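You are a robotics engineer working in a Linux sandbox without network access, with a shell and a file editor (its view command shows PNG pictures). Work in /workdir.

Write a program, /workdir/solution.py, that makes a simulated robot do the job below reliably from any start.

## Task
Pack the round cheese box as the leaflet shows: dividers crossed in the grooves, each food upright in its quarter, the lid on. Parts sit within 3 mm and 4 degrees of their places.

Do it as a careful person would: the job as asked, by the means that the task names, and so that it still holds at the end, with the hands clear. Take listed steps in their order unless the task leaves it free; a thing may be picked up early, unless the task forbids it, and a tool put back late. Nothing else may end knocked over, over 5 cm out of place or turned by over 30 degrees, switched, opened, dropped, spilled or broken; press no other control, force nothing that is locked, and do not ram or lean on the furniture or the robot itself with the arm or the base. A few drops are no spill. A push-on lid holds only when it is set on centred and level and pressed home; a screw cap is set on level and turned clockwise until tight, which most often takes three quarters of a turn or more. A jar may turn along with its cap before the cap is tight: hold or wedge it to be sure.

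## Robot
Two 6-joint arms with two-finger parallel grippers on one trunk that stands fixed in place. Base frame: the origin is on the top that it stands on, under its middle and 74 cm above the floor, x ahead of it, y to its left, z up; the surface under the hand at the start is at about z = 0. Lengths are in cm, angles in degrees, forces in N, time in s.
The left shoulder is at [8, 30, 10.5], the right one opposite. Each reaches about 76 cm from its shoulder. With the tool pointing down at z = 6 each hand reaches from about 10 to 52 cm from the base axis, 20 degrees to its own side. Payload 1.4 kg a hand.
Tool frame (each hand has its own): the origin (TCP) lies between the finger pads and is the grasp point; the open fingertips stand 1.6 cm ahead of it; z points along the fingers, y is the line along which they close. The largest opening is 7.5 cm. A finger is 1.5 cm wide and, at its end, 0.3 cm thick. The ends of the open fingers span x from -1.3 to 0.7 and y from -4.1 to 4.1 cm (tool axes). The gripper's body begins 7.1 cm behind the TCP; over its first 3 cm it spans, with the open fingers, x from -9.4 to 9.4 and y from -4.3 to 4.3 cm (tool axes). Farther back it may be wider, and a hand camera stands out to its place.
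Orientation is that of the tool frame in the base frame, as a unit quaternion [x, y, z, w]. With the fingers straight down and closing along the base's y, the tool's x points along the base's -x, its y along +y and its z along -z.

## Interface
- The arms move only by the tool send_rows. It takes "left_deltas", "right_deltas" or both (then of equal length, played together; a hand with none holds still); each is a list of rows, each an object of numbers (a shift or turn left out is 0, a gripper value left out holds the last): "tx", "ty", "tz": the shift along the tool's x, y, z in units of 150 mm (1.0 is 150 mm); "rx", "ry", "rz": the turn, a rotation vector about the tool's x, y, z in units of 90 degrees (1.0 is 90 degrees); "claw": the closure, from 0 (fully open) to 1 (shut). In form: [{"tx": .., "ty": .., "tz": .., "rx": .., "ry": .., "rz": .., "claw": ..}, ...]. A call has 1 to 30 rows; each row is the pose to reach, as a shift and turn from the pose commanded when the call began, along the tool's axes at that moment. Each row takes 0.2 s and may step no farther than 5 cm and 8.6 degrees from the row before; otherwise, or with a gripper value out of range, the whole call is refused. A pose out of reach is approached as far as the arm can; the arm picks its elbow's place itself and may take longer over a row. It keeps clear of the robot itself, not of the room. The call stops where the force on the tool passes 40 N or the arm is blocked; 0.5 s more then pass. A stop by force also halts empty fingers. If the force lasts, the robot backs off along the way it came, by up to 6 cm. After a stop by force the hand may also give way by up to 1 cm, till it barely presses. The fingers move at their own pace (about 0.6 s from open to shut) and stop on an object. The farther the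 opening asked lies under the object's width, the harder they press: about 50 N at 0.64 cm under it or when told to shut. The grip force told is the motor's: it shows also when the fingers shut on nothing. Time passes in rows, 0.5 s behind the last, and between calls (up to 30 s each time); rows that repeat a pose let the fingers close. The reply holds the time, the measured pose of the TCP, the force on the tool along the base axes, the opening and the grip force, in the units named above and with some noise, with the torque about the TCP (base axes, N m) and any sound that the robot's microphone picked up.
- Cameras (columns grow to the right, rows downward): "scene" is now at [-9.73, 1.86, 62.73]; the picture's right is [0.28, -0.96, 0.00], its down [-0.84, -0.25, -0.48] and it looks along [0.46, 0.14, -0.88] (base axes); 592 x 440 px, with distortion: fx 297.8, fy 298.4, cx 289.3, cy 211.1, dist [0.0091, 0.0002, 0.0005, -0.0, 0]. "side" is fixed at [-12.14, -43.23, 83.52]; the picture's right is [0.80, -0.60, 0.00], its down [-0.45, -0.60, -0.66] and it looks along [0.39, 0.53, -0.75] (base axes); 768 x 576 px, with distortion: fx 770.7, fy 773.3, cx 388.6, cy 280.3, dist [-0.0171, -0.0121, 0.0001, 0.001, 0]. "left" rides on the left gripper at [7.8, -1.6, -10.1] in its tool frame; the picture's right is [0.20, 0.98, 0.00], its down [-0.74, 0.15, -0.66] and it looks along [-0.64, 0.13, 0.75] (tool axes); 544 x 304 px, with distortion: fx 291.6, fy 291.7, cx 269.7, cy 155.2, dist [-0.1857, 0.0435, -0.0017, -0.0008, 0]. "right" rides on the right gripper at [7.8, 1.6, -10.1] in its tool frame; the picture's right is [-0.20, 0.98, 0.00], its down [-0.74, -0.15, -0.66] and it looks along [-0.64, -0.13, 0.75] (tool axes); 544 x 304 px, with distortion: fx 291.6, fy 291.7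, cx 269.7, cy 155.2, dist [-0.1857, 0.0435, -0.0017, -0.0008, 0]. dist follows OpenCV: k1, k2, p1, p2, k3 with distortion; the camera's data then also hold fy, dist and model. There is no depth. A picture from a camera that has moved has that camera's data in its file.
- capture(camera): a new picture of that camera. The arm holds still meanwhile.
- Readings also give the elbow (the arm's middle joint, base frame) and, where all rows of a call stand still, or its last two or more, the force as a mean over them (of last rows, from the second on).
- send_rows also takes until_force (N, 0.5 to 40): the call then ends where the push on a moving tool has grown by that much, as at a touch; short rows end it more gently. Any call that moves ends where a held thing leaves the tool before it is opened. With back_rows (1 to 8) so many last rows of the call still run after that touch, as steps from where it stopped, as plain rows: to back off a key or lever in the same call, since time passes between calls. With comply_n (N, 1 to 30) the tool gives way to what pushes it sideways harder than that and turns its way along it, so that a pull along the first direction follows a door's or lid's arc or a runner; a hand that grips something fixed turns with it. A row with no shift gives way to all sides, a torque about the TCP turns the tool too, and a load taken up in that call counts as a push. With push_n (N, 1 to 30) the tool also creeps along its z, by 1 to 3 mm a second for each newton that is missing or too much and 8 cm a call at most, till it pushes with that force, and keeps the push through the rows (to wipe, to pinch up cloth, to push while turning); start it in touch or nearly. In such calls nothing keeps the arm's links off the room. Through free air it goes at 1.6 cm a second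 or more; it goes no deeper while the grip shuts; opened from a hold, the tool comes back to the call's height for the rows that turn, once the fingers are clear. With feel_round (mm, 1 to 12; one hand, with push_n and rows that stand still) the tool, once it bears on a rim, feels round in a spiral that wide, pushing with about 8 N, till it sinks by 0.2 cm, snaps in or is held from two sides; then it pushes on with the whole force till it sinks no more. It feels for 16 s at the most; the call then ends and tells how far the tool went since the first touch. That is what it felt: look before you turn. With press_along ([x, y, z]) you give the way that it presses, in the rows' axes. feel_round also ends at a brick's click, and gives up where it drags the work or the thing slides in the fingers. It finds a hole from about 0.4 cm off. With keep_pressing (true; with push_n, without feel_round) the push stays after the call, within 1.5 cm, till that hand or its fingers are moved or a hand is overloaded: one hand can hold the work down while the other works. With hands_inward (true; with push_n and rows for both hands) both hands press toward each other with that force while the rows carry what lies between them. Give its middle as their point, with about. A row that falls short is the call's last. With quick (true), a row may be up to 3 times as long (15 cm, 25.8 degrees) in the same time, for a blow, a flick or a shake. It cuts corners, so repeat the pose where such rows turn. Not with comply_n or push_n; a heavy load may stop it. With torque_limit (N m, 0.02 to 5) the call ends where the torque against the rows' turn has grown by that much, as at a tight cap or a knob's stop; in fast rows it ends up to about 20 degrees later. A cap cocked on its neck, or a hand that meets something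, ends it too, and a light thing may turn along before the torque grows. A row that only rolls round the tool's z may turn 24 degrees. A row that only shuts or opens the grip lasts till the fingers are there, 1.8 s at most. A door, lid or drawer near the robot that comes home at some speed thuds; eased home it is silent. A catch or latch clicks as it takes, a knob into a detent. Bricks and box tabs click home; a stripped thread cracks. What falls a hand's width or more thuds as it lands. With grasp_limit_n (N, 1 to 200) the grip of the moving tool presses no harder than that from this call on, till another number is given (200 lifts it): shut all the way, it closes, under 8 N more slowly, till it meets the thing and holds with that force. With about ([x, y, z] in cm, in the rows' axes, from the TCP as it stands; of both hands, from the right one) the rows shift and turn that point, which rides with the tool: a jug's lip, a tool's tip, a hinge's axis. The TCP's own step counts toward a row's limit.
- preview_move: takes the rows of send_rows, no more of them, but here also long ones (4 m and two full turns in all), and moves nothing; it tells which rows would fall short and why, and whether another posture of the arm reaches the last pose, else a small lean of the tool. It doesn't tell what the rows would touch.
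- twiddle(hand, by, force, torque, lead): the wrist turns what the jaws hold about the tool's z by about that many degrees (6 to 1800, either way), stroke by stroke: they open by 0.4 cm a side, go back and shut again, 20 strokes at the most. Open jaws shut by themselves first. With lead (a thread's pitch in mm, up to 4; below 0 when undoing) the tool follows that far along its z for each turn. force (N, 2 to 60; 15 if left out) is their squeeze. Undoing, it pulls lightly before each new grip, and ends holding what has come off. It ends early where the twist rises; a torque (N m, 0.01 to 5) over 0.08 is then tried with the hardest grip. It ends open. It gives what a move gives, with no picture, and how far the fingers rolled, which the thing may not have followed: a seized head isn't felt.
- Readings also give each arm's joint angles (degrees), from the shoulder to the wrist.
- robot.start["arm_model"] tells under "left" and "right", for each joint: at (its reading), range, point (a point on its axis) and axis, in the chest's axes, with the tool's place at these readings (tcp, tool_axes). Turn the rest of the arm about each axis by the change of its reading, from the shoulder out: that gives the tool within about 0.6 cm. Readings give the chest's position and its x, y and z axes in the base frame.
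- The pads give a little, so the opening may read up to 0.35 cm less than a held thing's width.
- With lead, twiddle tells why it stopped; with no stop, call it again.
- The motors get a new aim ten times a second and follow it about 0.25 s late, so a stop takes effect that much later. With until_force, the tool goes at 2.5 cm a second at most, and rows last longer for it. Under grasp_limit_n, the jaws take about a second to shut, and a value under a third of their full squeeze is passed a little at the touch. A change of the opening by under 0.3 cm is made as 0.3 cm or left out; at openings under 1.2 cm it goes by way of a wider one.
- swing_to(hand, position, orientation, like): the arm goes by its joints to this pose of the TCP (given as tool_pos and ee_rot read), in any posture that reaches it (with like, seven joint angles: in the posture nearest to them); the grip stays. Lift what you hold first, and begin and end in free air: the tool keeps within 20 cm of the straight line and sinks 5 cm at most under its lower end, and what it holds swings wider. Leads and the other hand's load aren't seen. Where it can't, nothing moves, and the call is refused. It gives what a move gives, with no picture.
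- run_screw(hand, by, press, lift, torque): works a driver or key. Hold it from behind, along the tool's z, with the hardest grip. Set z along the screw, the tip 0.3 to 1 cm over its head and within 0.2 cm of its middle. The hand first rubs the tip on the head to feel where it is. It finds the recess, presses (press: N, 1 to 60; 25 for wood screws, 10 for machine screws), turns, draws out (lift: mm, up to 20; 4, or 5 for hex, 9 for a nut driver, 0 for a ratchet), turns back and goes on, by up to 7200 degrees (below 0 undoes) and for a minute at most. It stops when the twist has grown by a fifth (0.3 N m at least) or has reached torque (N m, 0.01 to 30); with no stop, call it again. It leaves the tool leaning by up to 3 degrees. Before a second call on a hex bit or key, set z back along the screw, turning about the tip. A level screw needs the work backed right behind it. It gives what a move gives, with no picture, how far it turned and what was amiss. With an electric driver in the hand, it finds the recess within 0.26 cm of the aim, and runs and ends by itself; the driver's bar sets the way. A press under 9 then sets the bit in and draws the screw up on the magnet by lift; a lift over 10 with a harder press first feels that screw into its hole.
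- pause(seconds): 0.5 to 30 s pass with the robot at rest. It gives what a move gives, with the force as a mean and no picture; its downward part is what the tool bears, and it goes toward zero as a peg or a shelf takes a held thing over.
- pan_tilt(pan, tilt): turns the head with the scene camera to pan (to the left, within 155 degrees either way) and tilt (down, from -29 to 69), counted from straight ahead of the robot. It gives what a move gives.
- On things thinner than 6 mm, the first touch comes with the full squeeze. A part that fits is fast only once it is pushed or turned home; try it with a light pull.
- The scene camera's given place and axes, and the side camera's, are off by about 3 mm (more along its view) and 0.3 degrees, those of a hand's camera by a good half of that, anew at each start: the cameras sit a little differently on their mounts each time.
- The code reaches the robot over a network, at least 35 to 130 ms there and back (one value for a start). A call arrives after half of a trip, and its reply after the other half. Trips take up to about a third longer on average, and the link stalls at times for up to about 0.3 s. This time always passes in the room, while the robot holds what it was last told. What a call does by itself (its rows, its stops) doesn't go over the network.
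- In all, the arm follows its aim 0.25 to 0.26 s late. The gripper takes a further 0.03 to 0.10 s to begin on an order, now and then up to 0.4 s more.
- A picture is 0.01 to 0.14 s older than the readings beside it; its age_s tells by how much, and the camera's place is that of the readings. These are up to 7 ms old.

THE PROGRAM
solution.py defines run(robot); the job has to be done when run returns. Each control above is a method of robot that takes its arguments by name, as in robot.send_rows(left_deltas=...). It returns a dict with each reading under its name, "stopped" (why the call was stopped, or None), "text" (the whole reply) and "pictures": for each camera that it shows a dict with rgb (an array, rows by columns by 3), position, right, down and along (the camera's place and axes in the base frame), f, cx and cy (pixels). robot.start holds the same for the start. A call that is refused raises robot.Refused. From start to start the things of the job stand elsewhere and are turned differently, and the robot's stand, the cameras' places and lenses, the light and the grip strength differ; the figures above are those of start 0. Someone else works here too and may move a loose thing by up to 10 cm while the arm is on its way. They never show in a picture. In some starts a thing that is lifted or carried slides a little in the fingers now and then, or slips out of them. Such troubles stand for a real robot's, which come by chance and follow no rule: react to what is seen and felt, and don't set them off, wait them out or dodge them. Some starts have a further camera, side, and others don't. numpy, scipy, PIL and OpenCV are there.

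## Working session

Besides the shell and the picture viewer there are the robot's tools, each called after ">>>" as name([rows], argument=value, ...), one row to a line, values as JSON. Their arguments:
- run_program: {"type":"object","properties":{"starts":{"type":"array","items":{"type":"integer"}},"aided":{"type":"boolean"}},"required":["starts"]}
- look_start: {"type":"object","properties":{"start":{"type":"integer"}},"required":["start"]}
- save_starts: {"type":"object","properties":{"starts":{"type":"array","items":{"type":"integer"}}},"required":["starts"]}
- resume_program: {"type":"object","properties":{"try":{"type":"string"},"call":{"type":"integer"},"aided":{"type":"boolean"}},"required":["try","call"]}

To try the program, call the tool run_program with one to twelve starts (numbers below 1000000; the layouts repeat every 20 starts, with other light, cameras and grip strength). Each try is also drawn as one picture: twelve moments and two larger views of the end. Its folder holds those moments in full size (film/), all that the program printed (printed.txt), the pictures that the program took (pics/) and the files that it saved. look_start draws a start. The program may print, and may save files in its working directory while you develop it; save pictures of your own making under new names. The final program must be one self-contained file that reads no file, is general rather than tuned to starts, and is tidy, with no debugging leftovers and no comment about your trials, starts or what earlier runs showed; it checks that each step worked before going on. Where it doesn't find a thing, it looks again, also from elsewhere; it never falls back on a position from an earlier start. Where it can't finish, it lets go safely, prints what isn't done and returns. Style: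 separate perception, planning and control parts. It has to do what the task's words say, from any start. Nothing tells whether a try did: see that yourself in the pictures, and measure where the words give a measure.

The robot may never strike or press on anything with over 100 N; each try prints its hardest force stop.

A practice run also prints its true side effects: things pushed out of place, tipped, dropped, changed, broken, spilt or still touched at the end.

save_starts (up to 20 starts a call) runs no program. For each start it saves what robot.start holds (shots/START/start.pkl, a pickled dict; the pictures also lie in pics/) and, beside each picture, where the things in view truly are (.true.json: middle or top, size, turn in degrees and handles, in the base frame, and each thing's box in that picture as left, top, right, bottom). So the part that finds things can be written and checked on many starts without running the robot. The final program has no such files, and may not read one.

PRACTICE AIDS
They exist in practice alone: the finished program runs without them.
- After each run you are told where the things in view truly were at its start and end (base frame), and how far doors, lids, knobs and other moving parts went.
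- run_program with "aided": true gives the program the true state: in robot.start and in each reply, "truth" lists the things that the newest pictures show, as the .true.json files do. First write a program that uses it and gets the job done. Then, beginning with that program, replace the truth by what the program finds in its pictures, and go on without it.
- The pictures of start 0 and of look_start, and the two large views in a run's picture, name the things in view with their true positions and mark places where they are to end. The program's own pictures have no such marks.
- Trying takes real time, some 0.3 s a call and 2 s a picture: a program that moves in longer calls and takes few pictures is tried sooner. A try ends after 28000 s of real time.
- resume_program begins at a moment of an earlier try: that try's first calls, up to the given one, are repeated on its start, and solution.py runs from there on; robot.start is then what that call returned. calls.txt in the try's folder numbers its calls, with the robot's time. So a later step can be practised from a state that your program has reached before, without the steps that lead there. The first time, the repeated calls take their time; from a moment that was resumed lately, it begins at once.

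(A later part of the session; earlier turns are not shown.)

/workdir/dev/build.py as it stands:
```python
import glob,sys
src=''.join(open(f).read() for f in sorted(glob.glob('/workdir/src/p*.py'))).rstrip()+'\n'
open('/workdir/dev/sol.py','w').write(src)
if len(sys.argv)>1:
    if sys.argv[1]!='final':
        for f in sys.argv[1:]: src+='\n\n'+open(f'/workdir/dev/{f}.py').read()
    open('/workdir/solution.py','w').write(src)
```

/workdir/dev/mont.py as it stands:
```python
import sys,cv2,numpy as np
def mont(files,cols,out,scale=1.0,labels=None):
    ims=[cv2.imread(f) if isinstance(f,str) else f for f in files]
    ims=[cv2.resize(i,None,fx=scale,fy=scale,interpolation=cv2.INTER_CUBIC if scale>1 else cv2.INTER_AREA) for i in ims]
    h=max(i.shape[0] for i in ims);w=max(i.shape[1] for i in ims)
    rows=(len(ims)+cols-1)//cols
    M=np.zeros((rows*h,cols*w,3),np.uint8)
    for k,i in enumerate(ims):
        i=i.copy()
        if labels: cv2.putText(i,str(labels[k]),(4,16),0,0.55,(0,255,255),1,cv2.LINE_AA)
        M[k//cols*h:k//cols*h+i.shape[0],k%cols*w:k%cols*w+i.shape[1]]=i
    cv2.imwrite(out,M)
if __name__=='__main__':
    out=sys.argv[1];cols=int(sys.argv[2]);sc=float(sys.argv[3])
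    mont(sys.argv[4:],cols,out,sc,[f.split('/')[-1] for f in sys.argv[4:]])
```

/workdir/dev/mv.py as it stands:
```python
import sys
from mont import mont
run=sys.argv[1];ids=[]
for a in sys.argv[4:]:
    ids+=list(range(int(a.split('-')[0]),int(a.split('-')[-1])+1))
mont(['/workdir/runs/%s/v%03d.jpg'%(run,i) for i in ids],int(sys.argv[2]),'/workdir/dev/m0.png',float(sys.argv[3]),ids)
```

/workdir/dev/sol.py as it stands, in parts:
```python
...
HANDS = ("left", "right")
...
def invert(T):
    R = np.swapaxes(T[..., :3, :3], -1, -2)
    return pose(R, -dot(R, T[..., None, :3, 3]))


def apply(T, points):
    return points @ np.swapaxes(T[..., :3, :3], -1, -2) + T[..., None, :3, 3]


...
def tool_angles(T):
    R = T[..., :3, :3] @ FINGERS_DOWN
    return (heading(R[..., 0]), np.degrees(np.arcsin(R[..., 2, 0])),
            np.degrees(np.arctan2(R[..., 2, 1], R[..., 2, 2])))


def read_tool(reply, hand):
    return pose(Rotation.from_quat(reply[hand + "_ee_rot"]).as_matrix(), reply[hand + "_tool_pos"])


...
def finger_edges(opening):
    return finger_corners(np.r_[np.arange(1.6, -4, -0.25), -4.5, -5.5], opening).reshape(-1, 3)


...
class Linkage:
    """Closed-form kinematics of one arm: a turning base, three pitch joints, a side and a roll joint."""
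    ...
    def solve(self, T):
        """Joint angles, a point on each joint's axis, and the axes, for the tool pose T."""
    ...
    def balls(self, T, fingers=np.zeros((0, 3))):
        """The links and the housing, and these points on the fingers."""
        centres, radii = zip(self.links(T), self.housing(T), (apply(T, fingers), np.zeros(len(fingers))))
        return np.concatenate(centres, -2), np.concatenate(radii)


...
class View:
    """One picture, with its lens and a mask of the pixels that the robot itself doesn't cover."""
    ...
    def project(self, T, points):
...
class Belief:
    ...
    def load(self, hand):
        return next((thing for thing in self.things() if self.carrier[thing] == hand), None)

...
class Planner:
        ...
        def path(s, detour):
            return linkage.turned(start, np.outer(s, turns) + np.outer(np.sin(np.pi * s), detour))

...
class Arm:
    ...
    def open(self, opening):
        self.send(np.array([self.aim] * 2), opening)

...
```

```bash
cd /workdir/runs; for r in 018*; do echo $r; awk '/> pack [AB]/{p=1;printf "\n  "$3": "} /> pack [a-z]/{p=0} p&&/obs [AB] ok/{match($0,/off \[[^]]*\]/);o=substr($0,RSTART+4,RLENGTH-4);match($0,/err \[[^]]*\] tilt[0-9]*/);e=substr($0,RSTART+4,RLENGTH-4);printf "%s | ",e}' $r/dev.txt | sed 's/tilt//g' | cut -c1-200; echo; done; grep -h "meet the other arm" 011_start21/dev.txt 011_start25/dev.txt | cut -c1-260
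```

```text
018_start120

  A: [0.12 -0.00 0.00] 0 | [0.09 0.01 -0.00] 0 | [0.19 -0.01 -0.08] 0 | [0.05 -0.03 0.10] 0 | [0.07 0.04 0.07] 0 | [0.08 0.04 0.07] 0 | [0.09 0.05 0.03] 0 | [0.09 0.04 -0.17] 0 | 
  B: [0.13 0.02 -0.06] 180 | [0.12 0.02 -0.05] 180 | [0.08 0.07 -0.06] 179 | [0.03 0.11 -0.09] 179 | [0.10 0.13 -0.07] 179 | [0.09 0.13 -0.02] 180 | [0.03 0.06 0.01] 180 | 

018_start121

  A: [0.14 -0.02 0.01] 0 | [0.14 -0.03 0.02] 0 | [0.24 -0.03 -0.02] 0 | [0.19 0.00 0.00] 1 | [0.18 0.05 -0.03] 1 | [0.14 0.05 -0.03] 1 | [0.14 0.08 -0.05] 0 | [0.10 0.03 -0.05] 0 | [0.07 -0.02 -0.10] 
  B: [0.06 0.03 -0.02] 180 | [-0.33 0.00 -0.02] 180 | [-0.11 0.01 0.09] 180 | [0.06 -0.30 0.22] 180 | [0.01 -0.13 0.21] 179 | [0.06 -0.37 -0.04] 174 | 
  B: [0.03 -0.32 -0.02] 174 | [-0.00 -0.32 -0.05] 176 | [-0.03 -0.24 -0.07] 175 | [0.10 -0.21 -0.27] 172 | 
  B: [0.15 -0.30 -0.80] 159 | [0.10 -0.38 -0.70] 162 | [0.08 -0.41 -0.76] 162 | [0.06 -0.40 -0.73] 163 | 
  B: [0.13 -0.26 -0.89] 156 | [0.03 -0.35 -0.84] 160 | [0.10 -0.31 -0.84] 160 | [0.07 -0.23 -0.87] 160 | 
  B: [0.08 -0.23 -0.90] 156 | [-0.00 -0.30 -0.82] 164 | [0.00 -0.37 -0.86] 163 | [-0.06 -0.41 -0.88] 163 | 
  B: [0.03 -0.33 -0.87] 159 | [0.05 -0.43 -0.87] 161 | [0.04 -0.35 -0.81] 162 | [0.02 -0.38 -0.95] 162 | 
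  B: [0.02 -0.36 -0.94] 158 | [0.05 -0.33 -0.92] 161 | [0.04 -0.32 -0.92] 161 | [0.05 -0.31 -0.92] 161 | 
  B: [0.10 -0.24 -0.97] 159 | [0.03 -0.26 -0.90] 161 | [0.03 -0.22 -0.93] 161 | [-0.03 -0.32 -0.98] 161 | 
  B: [0.10 -0.29 -0.97] 159 | [0.07 -0.34 -0.93] 161 | [0.01 -0.30 -0.90] 161 | [0.01 -0.33 -0.97] 161 | [-0.05 -0.02 -0.11] 159 | [-0.05 -0.04 -0.05] 177 | [-0.05 -0.10 -0.24] 175 | [-0.02 0.02 -0.06
  B: [-0.01 0.04 -0.03] 173 | [-0.10 0.01 -0.06] 177 | [-0.07 -0.01 -0.10] 177 | [-0.04 -0.06 -0.25] 175 | [-0.06 0.01 -0.06] 173 | [-0.03 0.03 -0.03] 177 | [-0.05 -0.03 -0.22] 175 | [0.01 0.01 -0.00]
  B: [-0.05 -0.01 -0.00] 173 | [-0.02 0.09 0.01] 177 | [-0.01 -0.02 -0.06] 177 | [-0.04 -0.07 -0.17] 175 | [0.02 0.05 -0.01] 173 | [-0.04 0.05 -0.02] 177 | [-0.05 0.05 -0.02] 177 | [0.01 -0.05 -0.20] 
  B: [0.01 -0.05 -0.17] 173 | [-0.07 -0.03 -0.11] 175 | [-0.03 -0.03 -0.16] 175 | [-0.03 -0.03 -0.16] 175 | [-0.07 0.03 -0.24] 175 | [-0.02 -0.01 -0.00] 173 | [-0.04 -0.05 -0.06] 177 | [-0.04 -0.05 -0
  B: [-0.03 0.04 -0.06] 171 | 
  B: [-0.04 0.03 -0.06] 171 | 

018_start122

  A: [0.09 0.01 0.01] 0 | [0.09 0.01 0.01] 0 | [-0.01 0.02 -0.03] 1 | [-0.13 0.11 -0.00] 1 | [-0.08 0.11 -0.02] 1 | [-0.06 0.12 -0.02] 1 | [-0.02 0.06 0.01] 0 | [0.09 -0.11 -0.01] 0 | 
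  B: [0.08 -0.08 -0.01] 180 | [-0.38 -0.07 -0.01] 180 | [-0.18 -0.03 0.10] 180 | [0.03 -0.24 0.06] 179 | [-0.01 -0.11 0.07] 180 | [-0.00 -0.12 0.14] 180 | [-0.02 -0.11 -0.17] 180 | 

018_start123

  A: [0.02 0.17 0.01] 0 | [0.03 0.16 0.01] 0 | [0.07 0.20 -0.05] 0 | [0.04 -0.07 0.03] 1 | [0.04 0.01 0.03] 1 | [0.04 0.01 0.04] 1 | [0.02 -0.06 -0.06] 0 | [-0.02 0.03 -0.07] 0 | [0.07 -0.01 -0.12] 0 
  B: [-0.01 0.14 -0.04] 180 | [0.01 0.15 -0.05] 180 | [0.07 0.17 -0.08] 180 | [0.02 -0.09 0.39] 177 | [0.04 -0.01 0.36] 177 | [0.04 -0.01 0.36] 177 | [0.04 -0.09 0.37] 177 | [0.02 -0.08 -0.17] 180 | 

018_start124

  A: [0.12 -0.14 0.01] 0 | [0.12 -0.15 0.01] 0 | [0.10 -0.04 0.07] 0 | [-0.08 0.06 0.00] 1 | [0.05 0.05 0.03] 0 | [0.03 0.05 0.03] 0 | [0.01 -0.01 0.09] 0 | [0.02 -0.10 0.00] 0 | 
  B: [0.13 -0.14 -0.02] 180 | [0.12 -0.13 -0.02] 180 | [0.16 -0.15 0.37] 176 | [0.05 0.04 0.38] 176 | [-0.01 0.06 0.43] 176 | [0.03 0.12 0.44] 177 | [-0.01 -0.09 -0.16] 180 | 

018_start125

  A: [0.02 -0.06 0.01] 0 | [0.03 -0.06 0.01] 0 | [0.00 0.05 0.00] 0 | [0.01 -0.02 0.11] 1 | [-0.00 0.02 0.09] 1 | [-0.00 0.01 0.09] 1 | [-0.04 -0.00 0.08] 0 | [-0.01 -0.04 0.06] 0 | [0.15 -0.08 -0.04]
  B: [-0.00 0.03 -0.04] 180 | [-0.00 0.03 -0.04] 180 | [0.01 0.04 -0.04] 180 | [-0.06 -0.04 0.12] 179 | [-0.08 0.03 0.13] 180 | [-0.08 0.04 0.13] 180 | [0.01 -0.07 0.17] 180 | [0.05 -0.10 -0.19] 180 |

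018_start126

  A: [0.07 0.04 0.01] 0 | [0.08 0.05 0.01] 0 | [-0.05 0.12 -0.02] 0 | [-0.01 0.01 -0.01] 1 | [-0.06 0.04 -0.05] 0 | [-0.04 0.04 -0.04] 0 | [0.01 0.04 -0.04] 0 | [-0.02 0.02 -0.07] 1 | [0.07 -0.01 -0.1
  B: [0.03 0.03 -0.03] 180 | [0.03 0.04 -0.03] 180 | [-0.02 0.18 -0.01] 180 | [0.06 0.03 0.12] 179 | [0.13 0.07 0.07] 180 | [0.13 0.07 0.07] 180 | [-0.00 0.03 0.08] 180 | [-0.01 0.01 0.04] 180 | 

018_start127

  A: [0.06 -0.10 0.01] 0 | [0.06 -0.12 0.01] 0 | [0.12 -0.12 0.03] 1 | [-0.00 0.01 0.01] 1 | [0.02 0.01 0.05] 0 | [0.01 0.01 0.05] 0 | [0.04 0.04 0.03] 0 | [0.03 -0.03 -0.01] 0 | [0.00 -0.10 0.05] 0 |
  B: [0.11 -0.11 -0.02] 180 | [0.10 -0.10 -0.02] 180 | [-0.01 -0.09 -0.10] 180 | [-0.06 -0.06 0.01] 180 | [-0.00 -0.07 -0.04] 180 | [-0.01 -0.07 -0.03] 180 | [-0.06 -0.04 -0.06] 180 | [-0.07 0.02 -0.0

018_start128

  A: [0.05 -0.02 0.01] 0 | [0.06 -0.01 0.01] 0 | [-0.03 -0.00 0.07] 1 | [-0.19 -0.02 0.23] 3 | [-0.20 0.03 0.30] 3 | [-0.17 0.01 0.28] 3 | [-0.09 -0.08 0.21] 2 | [-0.10 -0.00 0.12] 0 | [0.07 -0.03 -0.
  B: [0.01 -0.02 -0.03] 180 | [0.00 -0.03 -0.02] 180 | [-0.03 -0.08 0.12] 179 | [-0.11 -0.01 -0.00] 180 | [-0.06 0.04 0.08] 180 | [-0.06 0.04 0.08] 180 | [-0.02 -0.01 0.08] 180 | [-0.01 -0.03 0.03] 18

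018_start129

  A: [0.08 0.01 0.00] 0 | [0.09 0.02 -0.00] 0 | [0.05 0.06 -0.05] 1 | [-0.03 -0.02 0.02] 1 | [0.01 0.03 0.05] 1 | [0.03 0.03 0.06] 1 | [0.02 -0.01 0.07] 0 | [0.11 -0.08 -0.11] 0 | 
  B: [0.12 -0.03 -0.02] 180 | [0.13 -0.02 -0.02] 180 | [0.10 0.04 -0.00] 180 | [-0.03 0.01 0.15] 179 | [0.03 0.05 0.12] 180 | [0.03 0.05 0.12] 180 | [0.07 0.01 0.07] 180 | [-0.01 -0.01 0.04] 180 | 

018_start130

  A: [0.13 -0.01 0.02] 0 | [0.15 -0.01 0.01] 0 | [0.12 0.10 0.05] 0 | [-0.03 0.00 -0.00] 1 | [0.05 0.05 -0.01] 1 | [0.07 0.05 -0.01] 1 | [0.06 0.02 -0.22] 3 | [0.22 -0.07 -0.15] 0 | 
  B: [-0.00 0.05 -0.02] 180 | [0.00 0.06 -0.02] 180 | [-0.00 0.11 -0.01] 180 | [-0.05 -0.00 0.15] 179 | [0.07 0.05 0.14] 180 | [0.10 0.02 0.11] 180 | [-0.03 -0.09 0.03] 180 | 

018_start131

  A: [0.15 -0.02 0.02] 0 | [0.14 -0.03 0.01] 0 | [0.21 0.08 0.08] 0 | [0.01 0.03 0.09] 0 | [0.09 -0.03 0.04] 0 | [0.13 -0.02 0.03] 0 | [0.11 -0.07 0.03] 0 | [0.10 -0.01 -0.18] 0 | 
  B: [0.16 0.07 -0.05] 180 | [0.16 0.07 -0.04] 180 | [0.16 0.15 -0.04] 179 | [0.04 0.08 0.14] 180 | [0.03 0.04 0.06] 180 | [0.03 0.05 0.06] 180 | [-0.02 0.04 0.08] 180 | [-0.03 -0.03 -0.20] 180 | 

    #139 t318 r 22 rows {'until_force': 12}  rd [27.69 9.45 8.41]y3.6 p19.6 r1.8 F [0 2 0] w 0.32 36.9  ['right hand out of reach, approached as far as the arm can: row 8 (row 8: the arm would meet the other arm; short by 0.7 cm and 0.0 degrees)']
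     #71 t168 l 21 rows  0.0 rd [31.74 26.37 15.96]y-73.0 p37.8 r0.7 F [0 0 0] w 7.5 0.0  ['left hand out of reach, approached as far as the arm can: row 15 (row 15: the arm would meet the other arm; short by 0.7 cm and 2.0 degrees)']
     #81 t203 l 21 rows  0.0 rd [31.58 26.17 16.20]y-72.8 p38.4 r0.4 F [2 1 1] w 7.5 0.0  ['left hand out of reach, approached as far as the arm can: row 15 (row 15: the arm would meet the other arm; short by 0.8 cm and 3.0 degrees)']
     #91 t238 l 20 rows  0.0 rd [28.60 25.03 15.01]y-66.2 p43.5 r0.1 F [2 1 1] w 7.5 0.0  ['left hand out of reach, approached as far as the arm can: row 15 (row 15: the arm would meet the other arm; short by 0.4 cm and 1.0 degrees)']
    #114 t287 r 22 rows {'until_force': 12}  rd [29.08 11.33 8.79]y-15.5 p39.1 r6.3 F [-1 -5 -2] w 0.34 35.7  ['right hand out of reach, approached as far as the arm can: row 7 (row 7: the arm would meet the other arm; short by 0.7 cm and 0.0 degrees)']
```

```bash
cd /workdir/dev; python build.py; cat > g2.py <<'E'
import pickle,glob,re,numpy as np
from sol import *
np.set_printoptions(precision=1,suppress=True,linewidth=200)
rows=[]
for run in sorted(glob.glob('/workdir/runs/01[1-8]*')):
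    try: log=pickle.load(open(run+'/log.pkl','rb'))
    except Exception: continue
    st=log[0][2];L={h:Linkage(st,h) for h in HANDS};f=finger_edges(7.5)[::9]
    for i,(n,k,o) in enumerate(log):
        if n!='send_rows': continue
        T={h:read_tool(o,h) for h in HANDS}
        a,ra=L['left'].balls(T['left'],f);b,rb=L['right'].balls(T['right'],f)
        g=np.linalg.norm(a[:,None]-b[None],axis=-1)-ra[:,None]-rb
        hit='other arm' in o['text']
        if hit or g.min()<4.5: print(run[-12:],i,'HIT' if hit else '   ',round(g.min(),1),np.unravel_index(g.argmin(),g.shape),T['left'][:3,3],T['right'][:3,3])
E
python g2.py | sed 's/np.int64//g' | head -80
```

```text
/011_start21 55     4.1 ((35), (10)) [18.2 12.9 15.8] [30.9 11.7  4.8]
/011_start21 85     4.4 ((60), (39)) [18.3 12.9 16.1] [30.8 11.7 11.3]
/011_start21 103     4.2 ((35), (10)) [18.3 12.9 16.1] [30.9 11.6  4.8]
/011_start21 105     4.2 ((35), (10)) [18.3 12.9 16.1] [31.1 11.7  4.8]
/011_start21 122     3.8 ((35), (13)) [26.8 23.1 16.8] [27.8  9.5 11.1]
/011_start21 124     3.8 ((35), (13)) [26.8 23.1 16.8] [27.6  9.3  9.4]
/011_start21 127     3.9 ((35), (13)) [26.8 23.1 16.8] [27.6  9.3  9.4]
/011_start21 128     3.9 ((35), (13)) [26.8 23.1 16.8] [27.8  9.5  9.8]
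/011_start21 129     3.9 ((35), (13)) [26.8 23.1 16.8] [27.6  9.4  9.7]
/011_start21 130     3.8 ((35), (13)) [26.8 23.1 16.8] [27.7  9.5  9.8]
/011_start21 131     3.9 ((35), (13)) [26.8 23.1 16.8] [27.8  9.4  9.6]
/011_start21 133     3.9 ((35), (13)) [26.8 23.1 16.8] [27.7  9.4 10. ]
/011_start21 136     3.8 ((35), (13)) [26.8 23.1 16.8] [27.7  9.5  9.9]
/011_start21 137     3.8 ((35), (13)) [26.8 23.1 16.8] [27.7  9.6  9.6]
/011_start21 138     3.8 ((35), (13)) [26.8 23.1 16.8] [27.7  9.5  9.6]
/011_start21 139 HIT 4.0 ((35), (13)) [26.8 23.1 16.8] [27.7  9.4  8.4]
/011_start21 140     4.0 ((35), (13)) [26.8 23.1 16.8] [27.6  9.3 11.3]
/011_start25 37     4.1 ((39), (40)) [20.6 10.9 13.1] [32.2  7.7 11.5]
/011_start25 43     4.4 ((63), (40)) [20.6 10.9 13.1] [32.1  7.6  9.8]
/011_start25 44     4.4 ((63), (40)) [20.6 10.9 13.1] [32.2  7.7  9.8]
/011_start25 46     4.4 ((63), (40)) [20.6 10.9 13.1] [32.1  7.5  9.9]
/011_start25 49     4.5 ((63), (40)) [20.6 10.9 13.1] [32.2  7.6 10. ]
/011_start25 50     4.5 ((63), (40)) [20.6 10.9 13.1] [32.2  7.6  9.8]
/011_start25 52     3.9 ((35), (12)) [20.6 10.9 13.1] [32.1  7.6  5. ]
/011_start25 54     3.9 ((35), (12)) [20.6 10.9 13. ] [32.2  7.7  5. ]
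/011_start25 71 HIT 6.5 ((52), (13)) [31.7 26.4 16. ] [29.2 11.4 11.2]
/011_start25 81 HIT 6.5 ((52), (13)) [31.6 26.2 16.2] [29.1 11.4 11.5]
/011_start25 91 HIT 5.1 ((48), (22)) [28.6 25.  15. ] [29.2 11.2 11.4]
/011_start25 114 HIT 5.3 ((44), (22)) [27.2 24.3 13.6] [29.1 11.3  8.8]
/011_start25 125     4.2 ((44), (62)) [33.  22.3 12.7] [28.9 11.3 11.7]
/011_start25 127     4.4 ((44), (62)) [33.  22.3 12.7] [28.9 11.4  9.7]
/011_start25 130     4.4 ((44), (62)) [33.  22.3 12.7] [29.  11.4  9.9]
/011_start25 133     4.4 ((44), (62)) [33.  22.3 12.7] [29.  11.2 10.4]
/011_start25 136     4.3 ((44), (62)) [33.  22.3 12.7] [29.1 11.4 10.2]
/011_start25 137     4.4 ((44), (62)) [33.  22.3 12.7] [29.  11.3 10. ]
/011_start25 138     4.4 ((44), (62)) [33.  22.3 12.7] [29.1 11.3 10. ]
/011_start32 13     3.9 ((0), (54)) [-6.6 68.5 15.9] [16.7 23.9 11.4]
/011_start32 35     3.5 ((36), (47)) [23.1 27.  10.9] [14.5 14.5 18.2]
/011_start32 37     3.7 ((35), (43)) [23.1 27.1  9.2] [14.5 14.5 18.2]
/011_start32 40     3.6 ((35), (43)) [23.2 27.   9.2] [14.4 14.5 18.3]
/011_start32 44     3.7 ((35), (43)) [23.2 27.1  9.2] [14.5 14.5 18.3]
/011_start32 170     3.4 ((16), (56)) [23.  29.6 10.9] [19.7 16.9 18.3]
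/011_start32 172     3.7 ((16), (56)) [23.1 29.5 10. ] [19.7 16.9 18.3]
/011_start32 175     4.5 ((10), (39)) [23.1 29.6  8.1] [19.7 16.8 18.3]
/011_start32 177     4.4 ((10), (39)) [23.2 29.4  8.1] [19.7 16.8 18.3]
/011_start32 178     4.2 ((16), (55)) [23.1 29.5  9.2] [19.7 16.8 18.3]
/012_start42 81     3.9 ((52), (1)) [ 19.4 -18.6   4.8] [ 29.8 -29.5  31.1]
/012_start42 82     3.8 ((52), (1)) [ 19.4 -18.6   4.6] [ 29.8 -29.5  31.1]
/012_start42 83     3.8 ((52), (1)) [ 19.4 -18.6   4.6] [ 29.8 -29.5  31.1]
/012_start44 80     4.5 ((52), (1)) [ 18.1 -16.4   6.4] [ 30.1 -30.   30. ]
/012_start44 81     3.7 ((52), (1)) [ 18.1 -16.4   4.3] [ 30.1 -30.   30. ]
/012_start44 82     3.7 ((52), (1)) [ 18.1 -16.4   4.2] [ 30.1 -30.   30. ]
/012_start44 83     3.7 ((52), (1)) [ 18.1 -16.4   4.2] [ 30.1 -30.   30. ]
/012_start46 133     3.9 ((36), (54)) [ 31.6 -21.6  10.9] [ 29.6 -30.4  29.5]
/012_start47 13     4.2 ((1), (62)) [-6.6 68.5 16.2] [19.4 26.5 10.4]
/012_start51 91     4.2 ((52), (1)) [ 17.5 -18.3   5.8] [ 30.4 -29.2  30. ]
/012_start51 92     4.1 ((52), (1)) [ 17.5 -18.2   5.7] [ 30.4 -29.2  30. ]
/012_start51 93     4.0 ((52), (1)) [ 17.4 -18.2   5.4] [ 30.4 -29.2  30. ]
/012_start51 94     4.0 ((52), (1)) [ 17.4 -18.2   5.4] [ 30.4 -29.2  30. ]
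/012_start51 95     4.2 ((36), (16)) [ 17.4 -18.   11.9] [ 30.4 -29.2  30. ]
/013_start47 13     4.1 ((1), (62)) [-6.6 68.5 16.2] [19.3 26.6 10.3]
/014_start60 147     2.9 ((42), (59)) [29.9 -2.9 15. ] [29.8 -8.1 13.4]
/014_start60 149     3.0 ((42), (59)) [30.1 -2.8 15. ] [29.8 -8.1 13.4]
/014_start60 150     2.2 ((44), (47)) [30.4 -5.2 13.6] [29.8 -8.1 13.4]
/014_start60 151     2.1 ((44), (47)) [30.5 -5.3 13.6] [29.8 -8.2 13.4]
/014_start60 152     2.1 ((44), (47)) [30.5 -5.3 13.6] [29.8 -8.2 13.4]
/014_start60 153     2.1 ((44), (47)) [30.5 -5.3 13.6] [29.8 -8.1 13.5]
/014_start63 113     1.1 ((48), (48)) [27.1  4.4 11.1] [27.6 -2.5 12.5]
/014_start63 114     1.0 ((48), (48)) [27.1  4.3 10.9] [27.6 -2.5 12.4]
/014_start63 115     1.0 ((48), (48)) [27.1  4.3 10.9] [27.6 -2.5 12.4]
/014_start63 116     1.0 ((48), (48)) [27.1  4.3 10.9] [27.6 -2.4 12.5]
/014_start67 13     4.1 ((1), (62)) [-6.7 68.5 16. ] [19.1 26.3 10.4]
/015_start66 54     2.2 ((42), (52)) [21.4  5.4 19.5] [24.3 -4.7 13.2]
/015_start66 56     2.0 ((41), (51)) [21.   3.8 18. ] [24.3 -4.7 13.2]
/015_start66 58     1.1 ((50), (35)) [20.2  0.2 15. ] [24.3 -4.7 13.2]
/015_start66 59     1.2 ((50), (35)) [20.2  0.1 14.8] [24.3 -4.7 13.2]
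/015_start66 60     1.2 ((50), (35)) [20.2  0.1 14.8] [24.3 -4.7 13.2]
/015_start66 61     1.2 ((50), (35)) [20.2  0.1 14.8] [24.3 -4.7 13.2]
/015_start66 62     2.8 ((48), (44)) [20.2  0.1 14.8] [21.8 -9.  18. ]
/015_start66 187     2.8 ((44), (16)) [32.8 -1.8 17.2] [40.7 -7.5 14.9]
```

```bash
cd /workdir/dev; cat > g2.py <<'E'
import pickle,glob,re,numpy as np,os
from sol import *
np.set_printoptions(precision=1,suppress=True,linewidth=200)
if not os.path.exists('/tmp/gaps.pkl'):
  rows=[]
  for run in sorted(glob.glob('/workdir/runs/01[1-8]*')):
    try: log=pickle.load(open(run+'/log.pkl','rb'))
    except Exception: continue
    st=log[0][2];L={h:Linkage(st,h) for h in HANDS};f=finger_edges(7.5)[::9]
    for i,(n,k,o) in enumerate(log):
        if n!='send_rows': continue
        T={h:read_tool(o,h) for h in HANDS}
        a,ra=L['left'].balls(T['left'],f);b,rb=L['right'].balls(T['right'],f)
        g=np.linalg.norm(a[:,None]-b[None],axis=-1)-ra[:,None]-rb
        hit='other arm' in o['text']
        if hit or g.min()<7: rows.append((run[-12:],i,hit,g.min(),T,{h:o[h+'_grip_width'] for h in HANDS},o['text'] if hit else ''))
  pickle.dump((rows,L),open('/tmp/gaps.pkl','wb'))
rows,L=pickle.load(open('/tmp/gaps.pkl','rb'))
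def segs(h,T):
    p=L[h].solve(T)[1];s=np.linspace(0,1,21)[:,None]
    cam=(T@L[h].mount)[:3,3]
    return {'fore':p[2]+(p[3]-p[2])*s,'kw':p[3]+(p[4]-p[3])*s,'body':p[4]+(T[:3,3]-7*T[:3,2]-p[4])*s,'fing':T[:3,3]+T[:3,2]*(-7+8.6*s),'cam':cam[None]}
last=None
for run,i,hit,g,T,w,txt in rows:
    a,b=segs('left',T['left']),segs('right',T['right'])
    d={(x,y):np.linalg.norm(a[x][:,None]-b[y][None],axis=-1).min() for x in a for y in b}
    key=(run,round(g),hit,tuple(np.round(T['left'][:3,3]/3)),tuple(np.round(T['right'][:3,3]/3)))
    if key==last: continue
    last=key
    if hit or g<5: print(run,i,'HIT' if hit else '   ','%.1f'%g,'w%.0f %.0f'%(w['left'],w['right']),' '.join('%s-%s %.1f'%(*k,v) for k,v in sorted(d.items(),key=lambda kv:kv[1])[:4]))
print(L['left'].wrist,L['left'].lengths)
E
python g2.py | head -90
```

```text
/011_start21 36     4.7 w8 0 fing-fing 12.3 fing-body 13.3 fing-cam 17.1 body-body 18.4
/011_start21 38     4.9 w8 0 fing-fing 12.4 fing-body 12.9 fing-cam 16.9 fing-kw 17.6
/011_start21 55     4.1 w8 0 fing-body 12.8 fing-fing 13.2 fing-kw 14.9 fing-cam 17.2
/011_start21 57     4.6 w8 0 fing-fing 12.0 fing-body 13.1 fing-cam 17.0 body-body 18.2
/011_start21 85     4.4 w8 0 fing-fing 11.9 fing-body 12.9 fing-cam 16.8 body-body 18.1
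/011_start21 87     4.9 w8 0 fing-fing 12.4 fing-body 12.8 fing-cam 16.8 fing-kw 17.3
/011_start21 103     4.2 w8 0 fing-body 12.9 fing-fing 13.3 fing-kw 14.7 fing-cam 17.4
/011_start21 106     4.9 w8 2 fing-fing 12.5 fing-body 12.9 fing-cam 16.9 fing-kw 17.4
/011_start21 122     3.8 w8 0 fing-fing 13.1 fing-body 13.6 fing-cam 16.2 body-body 17.3
/011_start21 124     3.8 w8 0 fing-fing 13.4 fing-body 13.5 fing-cam 16.1 fing-kw 17.2
/011_start21 139 HIT 4.0 w8 0 fing-fing 13.4 fing-body 13.5 fing-cam 16.0 fing-kw 16.7
/011_start21 140     4.0 w8 0 fing-fing 13.3 fing-body 13.8 fing-cam 16.4 body-body 17.5
/011_start21 150     4.6 w8 0 fing-fing 13.0 fing-body 13.5 fing-cam 14.9 body-cam 17.4
/011_start21 152     4.7 w8 0 fing-fing 12.9 fing-body 13.2 fing-cam 14.6 body-body 17.6
/011_start21 168     4.8 w8 2 fing-fing 13.3 fing-body 13.5 fing-cam 14.8 body-body 17.9
/011_start21 305     4.8 w2 8 fing-fing 13.9 body-fing 14.0 cam-fing 16.6 kw-fing 17.2
/011_start25 37     4.1 w8 0 fing-fing 11.0 fing-body 12.8 fing-cam 16.0 body-body 16.7
/011_start25 39     4.6 w8 0 fing-fing 11.0 fing-body 12.0 fing-cam 15.4 body-body 16.7
/011_start25 43     4.4 w8 0 fing-fing 10.9 fing-body 12.0 fing-cam 15.4 body-body 16.6
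/011_start25 46     4.4 w8 0 fing-fing 11.0 fing-body 12.1 fing-cam 15.5 body-body 16.7
/011_start25 49     4.5 w8 0 fing-fing 11.0 fing-body 12.2 fing-cam 15.5 body-body 16.7
/011_start25 51     4.5 w8 0 fing-fing 11.0 fing-body 12.1 fing-cam 15.4 body-body 16.7
/011_start25 52     3.9 w8 0 fing-body 11.1 fing-fing 11.1 fing-cam 14.6 fing-kw 14.8
/011_start25 55     4.5 w8 2 fing-fing 11.0 fing-body 11.9 fing-cam 15.3 body-body 16.7
/011_start25 71 HIT 6.5 w8 0 fing-fing 14.6 fing-body 15.5 fing-cam 17.9 body-body 19.8
/011_start25 91 HIT 5.1 w8 0 fing-fing 12.7 fing-body 13.4 fing-cam 14.8 body-cam 17.9
/011_start25 101     5.0 w8 0 fing-fing 11.6 fing-body 12.4 fing-cam 13.1 body-cam 16.7
/011_start25 114 HIT 5.3 w8 0 fing-fing 11.6 fing-body 11.9 fing-cam 13.1 fing-kw 17.6
/011_start25 125     4.2 w8 0 fing-fing 10.4 fing-body 13.7 fing-cam 17.3 body-fing 17.5
/011_start25 127     4.4 w8 0 fing-fing 10.6 fing-body 13.1 fing-cam 17.2 body-fing 17.9
/011_start25 131     4.5 w8 0 fing-fing 10.7 fing-body 13.1 fing-cam 17.1 body-fing 18.0
/011_start25 133     4.4 w8 0 fing-fing 10.6 fing-body 13.4 fing-cam 17.1 body-fing 17.9
/011_start25 142     4.7 w8 2 fing-fing 10.7 fing-body 13.3 fing-cam 17.3 body-fing 18.1
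/011_start32 13     3.9 w8 8 fore-kw 26.3 fore-body 26.3 fore-fore 28.7 fore-fing 29.7
/011_start32 35     3.5 w0 8 fing-fing 14.9 body-fing 15.0 kw-fing 17.2 body-body 19.0
/011_start32 37     3.7 w0 8 body-fing 14.7 fing-fing 15.2 kw-fing 16.1 kw-body 18.6
/011_start32 41     4.8 w0 8 body-fing 13.8 kw-fing 14.0 fing-fing 16.2 fore-fing 17.4
/011_start32 44     3.7 w2 8 body-fing 14.7 fing-fing 15.2 kw-fing 16.2 kw-body 18.7
/011_start32 58     5.0 w0 8 cam-fing 11.1 fing-fing 12.4 body-fing 12.4 cam-body 16.4
/011_start32 60     4.9 w0 8 cam-fing 11.0 body-fing 12.4 fing-fing 12.4 kw-fing 16.5
/011_start32 63     4.9 w0 8 cam-fing 11.8 body-fing 12.8 fing-fing 13.5 kw-fing 14.2
/011_start32 66     5.0 w2 8 cam-fing 11.1 body-fing 12.5 fing-fing 12.5 kw-fing 16.3
/011_start32 170     3.4 w2 8 cam-fing 8.7 body-fing 11.2 fing-fing 11.2 cam-body 14.0
/011_start32 172     3.7 w2 8 cam-fing 8.5 body-fing 11.2 fing-fing 11.2 cam-body 14.3
/012_start42 79     4.7 w6 2 kw-cam 14.6 body-cam 14.6 fore-cam 15.9 kw-fing 19.0
/012_start42 81     3.9 w6 2 kw-cam 15.5 body-cam 15.7 fore-cam 16.2 kw-fing 19.9
/012_start44 78     4.5 w6 2 kw-cam 14.0 body-cam 14.1 fore-cam 14.9 kw-body 18.7
/012_start44 80     4.5 w6 2 kw-cam 14.1 body-cam 14.4 fore-cam 15.0 kw-body 18.8
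/012_start44 81     3.7 w6 2 kw-cam 14.9 fore-cam 15.2 body-cam 15.5 kw-body 19.7
/012_start46 124     4.7 w7 5 body-fing 16.7 kw-fing 16.8 fing-fing 18.7 kw-body 18.8
/012_start46 133     3.9 w4 5 body-fing 16.1 kw-fing 16.2 fing-fing 17.9 kw-body 18.0
/012_start47 13     4.2 w7 7 fore-kw 24.5 fore-body 24.5 fore-fore 26.3 fore-fing 29.3
/012_start51 91     4.2 w6 2 kw-cam 14.8 body-cam 14.9 fore-cam 15.9 kw-body 19.7
/012_start51 95     4.2 w4 2 kw-cam 13.1 body-cam 13.1 fore-cam 16.8 kw-body 17.4
/013_start47 13     4.1 w7 7 fore-kw 24.5 fore-body 24.5 fore-fore 26.3 fore-fing 29.3
/014_start60 145     4.5 w8 4 fing-fing 7.5 fing-body 13.0 body-fing 16.1 fing-cam 20.0
/014_start60 147     2.9 w6 4 fing-fing 3.2 fing-body 10.0 body-fing 11.7 fing-cam 16.3
/014_start60 150     2.2 w6 4 fing-fing 0.6 fing-body 8.7 body-fing 9.0 fing-cam 14.3
/014_start60 153     2.1 w4 6 fing-fing 0.5 fing-body 8.7 body-fing 8.8 fing-cam 14.2
/014_start63 111     4.6 w4 4 fing-fing 8.3 fing-body 14.3 body-fing 16.2 body-body 21.0
/014_start63 113     1.1 w2 4 fing-fing 5.3 body-fing 11.7 fing-body 12.1 body-body 17.2
/014_start67 13     4.1 w8 8 fore-kw 24.6 fore-body 24.6 fore-fore 26.4 fore-fing 29.3
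/015_start66 54     2.2 w8 4 fing-fing 10.8 fing-body 13.1 fing-kw 18.7 body-fing 18.9
/015_start66 56     2.0 w2 4 fing-fing 9.0 fing-body 11.7 body-fing 16.9 fing-kw 18.0
/015_start66 58     1.1 w2 4 fing-fing 5.7 fing-body 9.2 body-fing 12.5 body-body 14.4
/015_start66 62     2.8 w0 6 fing-fing 8.0 body-fing 13.7 fing-body 15.3 body-body 19.0
/015_start66 123     4.7 w4 8 kw-cam 14.0 body-cam 14.0 kw-fing 15.7 body-fing 15.7
/015_start66 187     2.8 w8 4 fing-fing 8.3 fing-cam 9.0 fing-body 10.1 body-cam 13.3
/015_start66 189     2.4 w6 4 fing-fing 4.0 fing-body 7.2 fing-cam 9.4 body-cam 10.9
/015_start66 191     1.5 w6 4 fing-fing 2.0 fing-body 6.3 fing-cam 9.5 body-fing 9.9
/015_start66 195     3.2 w4 6 fing-fing 4.8 body-fing 11.1 fing-body 13.2 cam-fing 15.2
/015_start67 13     4.2 w8 8 fore-kw 24.6 fore-body 24.6 fore-fore 26.6 fore-fing 29.2
/015_start67 213     3.1 w8 4 fing-fing 6.6 fing-body 9.7 fing-cam 11.3 body-cam 13.0
/015_start67 215     2.3 w6 4 fing-fing 2.7 fing-body 8.4 body-fing 11.0 fing-cam 11.1
/015_start67 217     2.0 w6 4 fing-fing 0.2 body-fing 8.0 fing-body 8.5 body-body 10.3
/015_start67 221     2.8 w4 6 fing-fing 7.7 body-fing 9.9 cam-fing 13.4 fing-body 15.9
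016_start108 72     3.9 w8 4 fing-fing 9.2 fing-body 14.1 body-fing 17.2 body-body 20.8
016_start108 74     2.1 w2 4 fing-fing 7.1 fing-body 12.6 body-fing 14.5 body-body 18.5
016_start108 76     0.8 w2 4 fing-fing 5.0 body-fing 10.6 fing-body 11.1 body-body 15.4
016_start108 80     4.2 w0 6 fing-fing 8.7 body-fing 13.7 fing-body 16.7 body-body 20.4
016_start110 65     3.2 w8 4 fing-fing 9.4 fing-body 12.6 body-fing 17.7 fing-kw 19.0
016_start110 67     0.5 w2 4 fing-fing 6.9 fing-body 10.8 body-fing 14.9 body-body 17.4
016_start110 69     1.9 w2 4 fing-fing 3.9 fing-body 9.2 body-fing 10.8 body-body 14.1
016_start110 73     3.8 w0 6 fing-fing 7.8 body-fing 13.2 fing-body 15.8 body-body 19.4
016_start113 105     2.8 w8 4 fing-fing 12.3 fing-body 14.3 fing-kw 19.2 body-fing 20.3
016_start113 107     2.0 w2 4 fing-fing 10.4 fing-body 12.9 body-fing 18.0 fing-kw 18.5
016_start113 109     1.3 w2 4 fing-fing 7.0 fing-body 10.4 body-fing 13.7 body-body 15.6
016_start113 110     1.3 w0 4 fing-fing 7.0 fing-body 10.3 body-fing 13.7 body-body 15.6
016_start113 113     3.8 w0 6 fing-fing 9.3 body-fing 15.0 fing-body 16.2 body-body 20.0
017_start102 106     2.8 w7 4 fing-fing 9.2 fing-body 12.3 body-fing 17.5 fing-kw 18.8Exception ignored on flushing sys.stdout:
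BrokenPipeError: [Errno 32] Broken pipe
```

```bash
cd /workdir/dev; cat > g3.py <<'E'
import pickle,numpy as np
from sol import *
np.set_printoptions(precision=1,suppress=True,linewidth=200)
rows,L=pickle.load(open('/tmp/gaps.pkl','rb'))
def segs(h,T,w):
    p=L[h].solve(T)[1];s=np.linspace(0,1,21)[:,None]
    cam=(T@L[h].mount)[:3,3]
    return {'fore':p[2]+(p[3]-p[2])*s,'kw':p[3]+(p[4]-p[3])*s,'body':p[4]+(T[:3,3]-7*T[:3,2]-p[4])*s,'fing':T[:3,3]+T[:3,2]*(-7+8.6*s),'cam':cam[None],'bar':apply(T,(0,0,-8.6)-9.4*s*X),'ybar':apply(T,(0,0,-8.6)+9.4*(2*s-1)*Y)}
last=None
for run,i,hit,g,T,w,txt in rows:
    a,b=segs('left',T['left'],w['left']),segs('right',T['right'],w['right'])
    d={(x,y):np.linalg.norm(a[x][:,None]-b[y][None],axis=-1).min() for x in a for y in b}
    if hit: print(run,i,'%.1f'%g,'w%.0f %.0f'%(w['left'],w['right']),' '.join('%s-%s %.1f'%(*k,v) for k,v in sorted(d.items(),key=lambda kv:kv[1])[:6]),'\n     ',T['left'][:3,3],np.array(tool_angles(T['left'])),T['right'][:3,3],np.array(tool_angles(T['right'])))
print([t for *_,t in rows if t][-1][:900])
E
python g3.py; python mv.py 018_start121 2 0.8 27 28 29 >/dev/null; ls ../runs/018_start121/film
```

```text
/011_start21 139 4.0 w8 0 fing-ybar 5.2 body-ybar 10.2 bar-kw 10.7 bar-body 10.8 ybar-ybar 11.0 bar-ybar 11.1 
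      [26.8 23.1 16.8] [-75.1  28.2   0.9] [27.7  9.4  8.4] [ 3.6 19.6  1.8]
/011_start25 71 6.5 w8 0 fing-ybar 8.3 ybar-ybar 9.4 body-ybar 10.7 bar-ybar 11.0 fing-fing 14.6 bar-bar 15.1 
      [31.7 26.4 16. ] [-73.   37.8   0.7] [29.2 11.4 11.2] [-14.8  36.5   5.3]
/011_start25 81 6.5 w8 0 fing-ybar 8.2 ybar-ybar 9.3 body-ybar 10.5 bar-ybar 10.8 fing-fing 14.4 bar-bar 15.1 
      [31.6 26.2 16.2] [-72.8  38.4   0.4] [29.1 11.4 11.5] [-15.1  36.3   5.8]
/011_start25 91 5.1 w8 0 fing-ybar 6.3 bar-ybar 8.6 body-ybar 8.6 ybar-ybar 8.9 fing-fing 12.7 ybar-cam 13.2 
      [28.6 25.  15. ] [-66.2  43.5   0.1] [29.2 11.2 11.4] [-15.1  36.6   6. ]
/011_start25 114 5.3 w8 0 fing-ybar 4.5 body-ybar 8.5 bar-ybar 9.2 ybar-ybar 9.6 fing-fing 11.6 fing-body 11.9 
      [27.2 24.3 13.6] [-73.4  49.2   0.6] [29.1 11.3  8.8] [-15.5  39.1   6.3]
018_start121 79 7.2 w0 7 ybar-fing 8.7 ybar-ybar 13.8 bar-fing 13.8 ybar-body 14.5 bar-bar 14.6 body-fing 15.2 
      [29.2 10.1 11.9] [ 2.1 38.   5.5] [32.6 -4.7 21. ] [87.5 35.1  1.9]
018_start121 96 6.6 w0 7 ybar-fing 8.2 bar-fing 13.3 ybar-ybar 13.5 bar-bar 14.0 ybar-body 14.0 fing-fing 14.4 
      [30.2  9.4 12.2] [ 2.8 41.3  3.4] [33.  -4.5 21.1] [89.4 35.4  2.9]
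018_start121 117 6.4 w0 7 ybar-fing 8.0 bar-fing 13.0 ybar-ybar 13.6 bar-bar 14.0 ybar-body 14.0 fing-fing 14.2 
      [31.6  9.2 12.1] [ 3.9 42.4  2.3] [34.2 -4.3 21.3] [91.4 35.1  1.9]
018_start121 136 6.6 w0 7 ybar-fing 8.2 ybar-ybar 13.4 bar-fing 13.5 ybar-body 13.9 bar-bar 14.0 fing-fing 14.4 
      [32.4  8.3 12. ] [ 4.7 41.6  1.3] [35.3 -5.5 20.9] [90.6 34.9  2.4]
018_start121 137 6.2 w0 7 ybar-fing 7.8 ybar-ybar 12.9 bar-fing 13.3 ybar-body 13.4 bar-bar 13.7 fing-fing 13.9 
      [32.7  8.  12.3] [ 5.7 42.4 -0.1] [35.2 -5.4 20.9] [91.  35.   2.3]
018_start121 155 7.0 w0 7 ybar-fing 8.2 ybar-ybar 14.1 bar-fing 14.4 ybar-body 14.4 body-fing 15.4 fing-fing 15.7 
      [31.4  9.  12.3] [ 1.  39.8  5.2] [32.7 -6.8 22.1] [74.3 35.2  1.8]
018_start121 176 6.6 w0 7 ybar-fing 8.5 bar-fing 13.3 ybar-ybar 13.6 bar-bar 14.0 ybar-body 14.2 fing-fing 14.6 
      [32.3  8.8 12.2] [ 1.9 41.   3.5] [35.2 -5.2 21.3] [88.7 35.1  2.4]
018_start121 195 6.9 w0 7 ybar-fing 8.3 ybar-ybar 13.6 bar-fing 13.7 ybar-body 14.1 bar-bar 14.4 fing-fing 14.7 
      [33.1  7.8 12.1] [ 3.6 39.8  1.7] [35.9 -6.3 21.1] [89.6 35.1  2.2]
018_start121 214 7.4 w0 7 ybar-fing 7.9 ybar-ybar 13.7 ybar-body 14.0 bar-fing 14.5 ybar-bar 15.3 body-fing 15.4 
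      [33.1  7.9 12.1] [ 3.8 39.8  1.7] [34.5 -7.5 21.7] [76.6 35.2  1.3]
018_start121 353 4.5 w0 7 ybar-fing 5.2 ybar-body 9.2 ybar-ybar 9.6 ybar-bar 10.2 kw-bar 10.5 body-bar 10.6 
      [33.   8.1 12.2] [3.5 9.7 1.3] [36.6 -3.9 18.8] [90.4 40.1  3.2]
time: 584.1
left_tool_pos: [33.01, 8.09, 12.17]
left_ee_rot: [-0.031, 0.996, 0.014, 0.084]
left_wrist_force: [0.8, 0.3, -0.8]
left_wrist_torque: [-0.06, 0.01, -0.05]
left_grip_width: 0.35
left_finger_force: 36.5
left_joint angles: [37.8, 18.0, 0.0, 83.4, 72.1, 97.3, 41.0]
left_elbow: [13.99, 23.8, 35.62]
right_tool_pos: [36.62, -3.91, 18.83]
right_ee_rot: [0.673, -0.655, -0.262, -0.223]
right_wrist_force: [-7.6, -2.6, -4.7]
right_wrist_torque: [-0.04, -0.06, -0.07]
right_grip_width: 7.49
right_finger_force: 0.1
right_joint angles: [30.7, 16.7, 0.0, 74.3, 69.0, 54.3, -54.3]
right_elbow: [14.31, -25.09, 35.79]
right hand out of reach, approached as far as the arm can: row 22 (row 22: the arm would meet the other arm; short by 0.4 cm and 1.0 degrees)
right joints allow a turn about the tool's z of: [30.0, 0.0]
chest position: [-0.02, -0.01, 10.52]
chest axes: [[1.0, 0.0, 0.0], [0.0, 1.0, 0.
00_0s.png
01_52s.png
02_103s.png
03_164s.png
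04_222s.png
05_294s.png
06_380s.png
07_434s.png
08_466s.png
09_540s.png
10_595s.png
11_694s.png
```

```bash
cd /workdir/dev; cat > g4.py <<'E'
import pickle,sys
from sol import *
log=pickle.load(open('/workdir/runs/018_start121/log.pkl','rb'));st=log[0][2];L={h:Linkage(st,h) for h in HANDS}
import glob
ims=[]
for call in (65,):
    o=log[call][2];p=o['pictures']['scene'];v=View('scene',p);s=4
    im=cv2.resize(p['rgb'][...,::-1],None,fx=s,fy=s,interpolation=cv2.INTER_CUBIC);raw=im.copy()
    T=read_tool(o,'left');c,r=L['left'].balls(T,finger_edges(.4)[::9]);W=invert(v.pose)
    for a,b in zip(c,r):
        q=v.project(W,a[None])[0];d=apply(W,a[None])[0,2]
        cv2.circle(im,tuple(np.round((q+.5)*s).astype(int)),int(max(1,b*v.focal[0]/d*s)),(0,255,0),1)
    ims+=[raw[250:750,600:1200],im[250:750,600:1200]]
a=cv2.imread('/workdir/runs/018_start121/film/04_222s.png');print(a.shape)
cv2.imwrite('m0.png',np.hstack(ims))
E
python g4.py
```

```text
Traceback (most recent call last):
  File "/workdir/dev/g4.py", line 9, in <module>
    T=read_tool(o,'left');c,r=L['left'].balls(T,finger_edges(.4)[::9]);W=invert(v.pose)
  File "/workdir/dev/sol.py", line 122, in read_tool
    return pose(Rotation.from_quat(reply[hand + "_ee_rot"]).as_matrix(), reply[hand + "_tool_pos"])
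                                   ~~~~~^^^^^^^^^^^^^^^^^^
KeyError: 'left_ee_rot'
```

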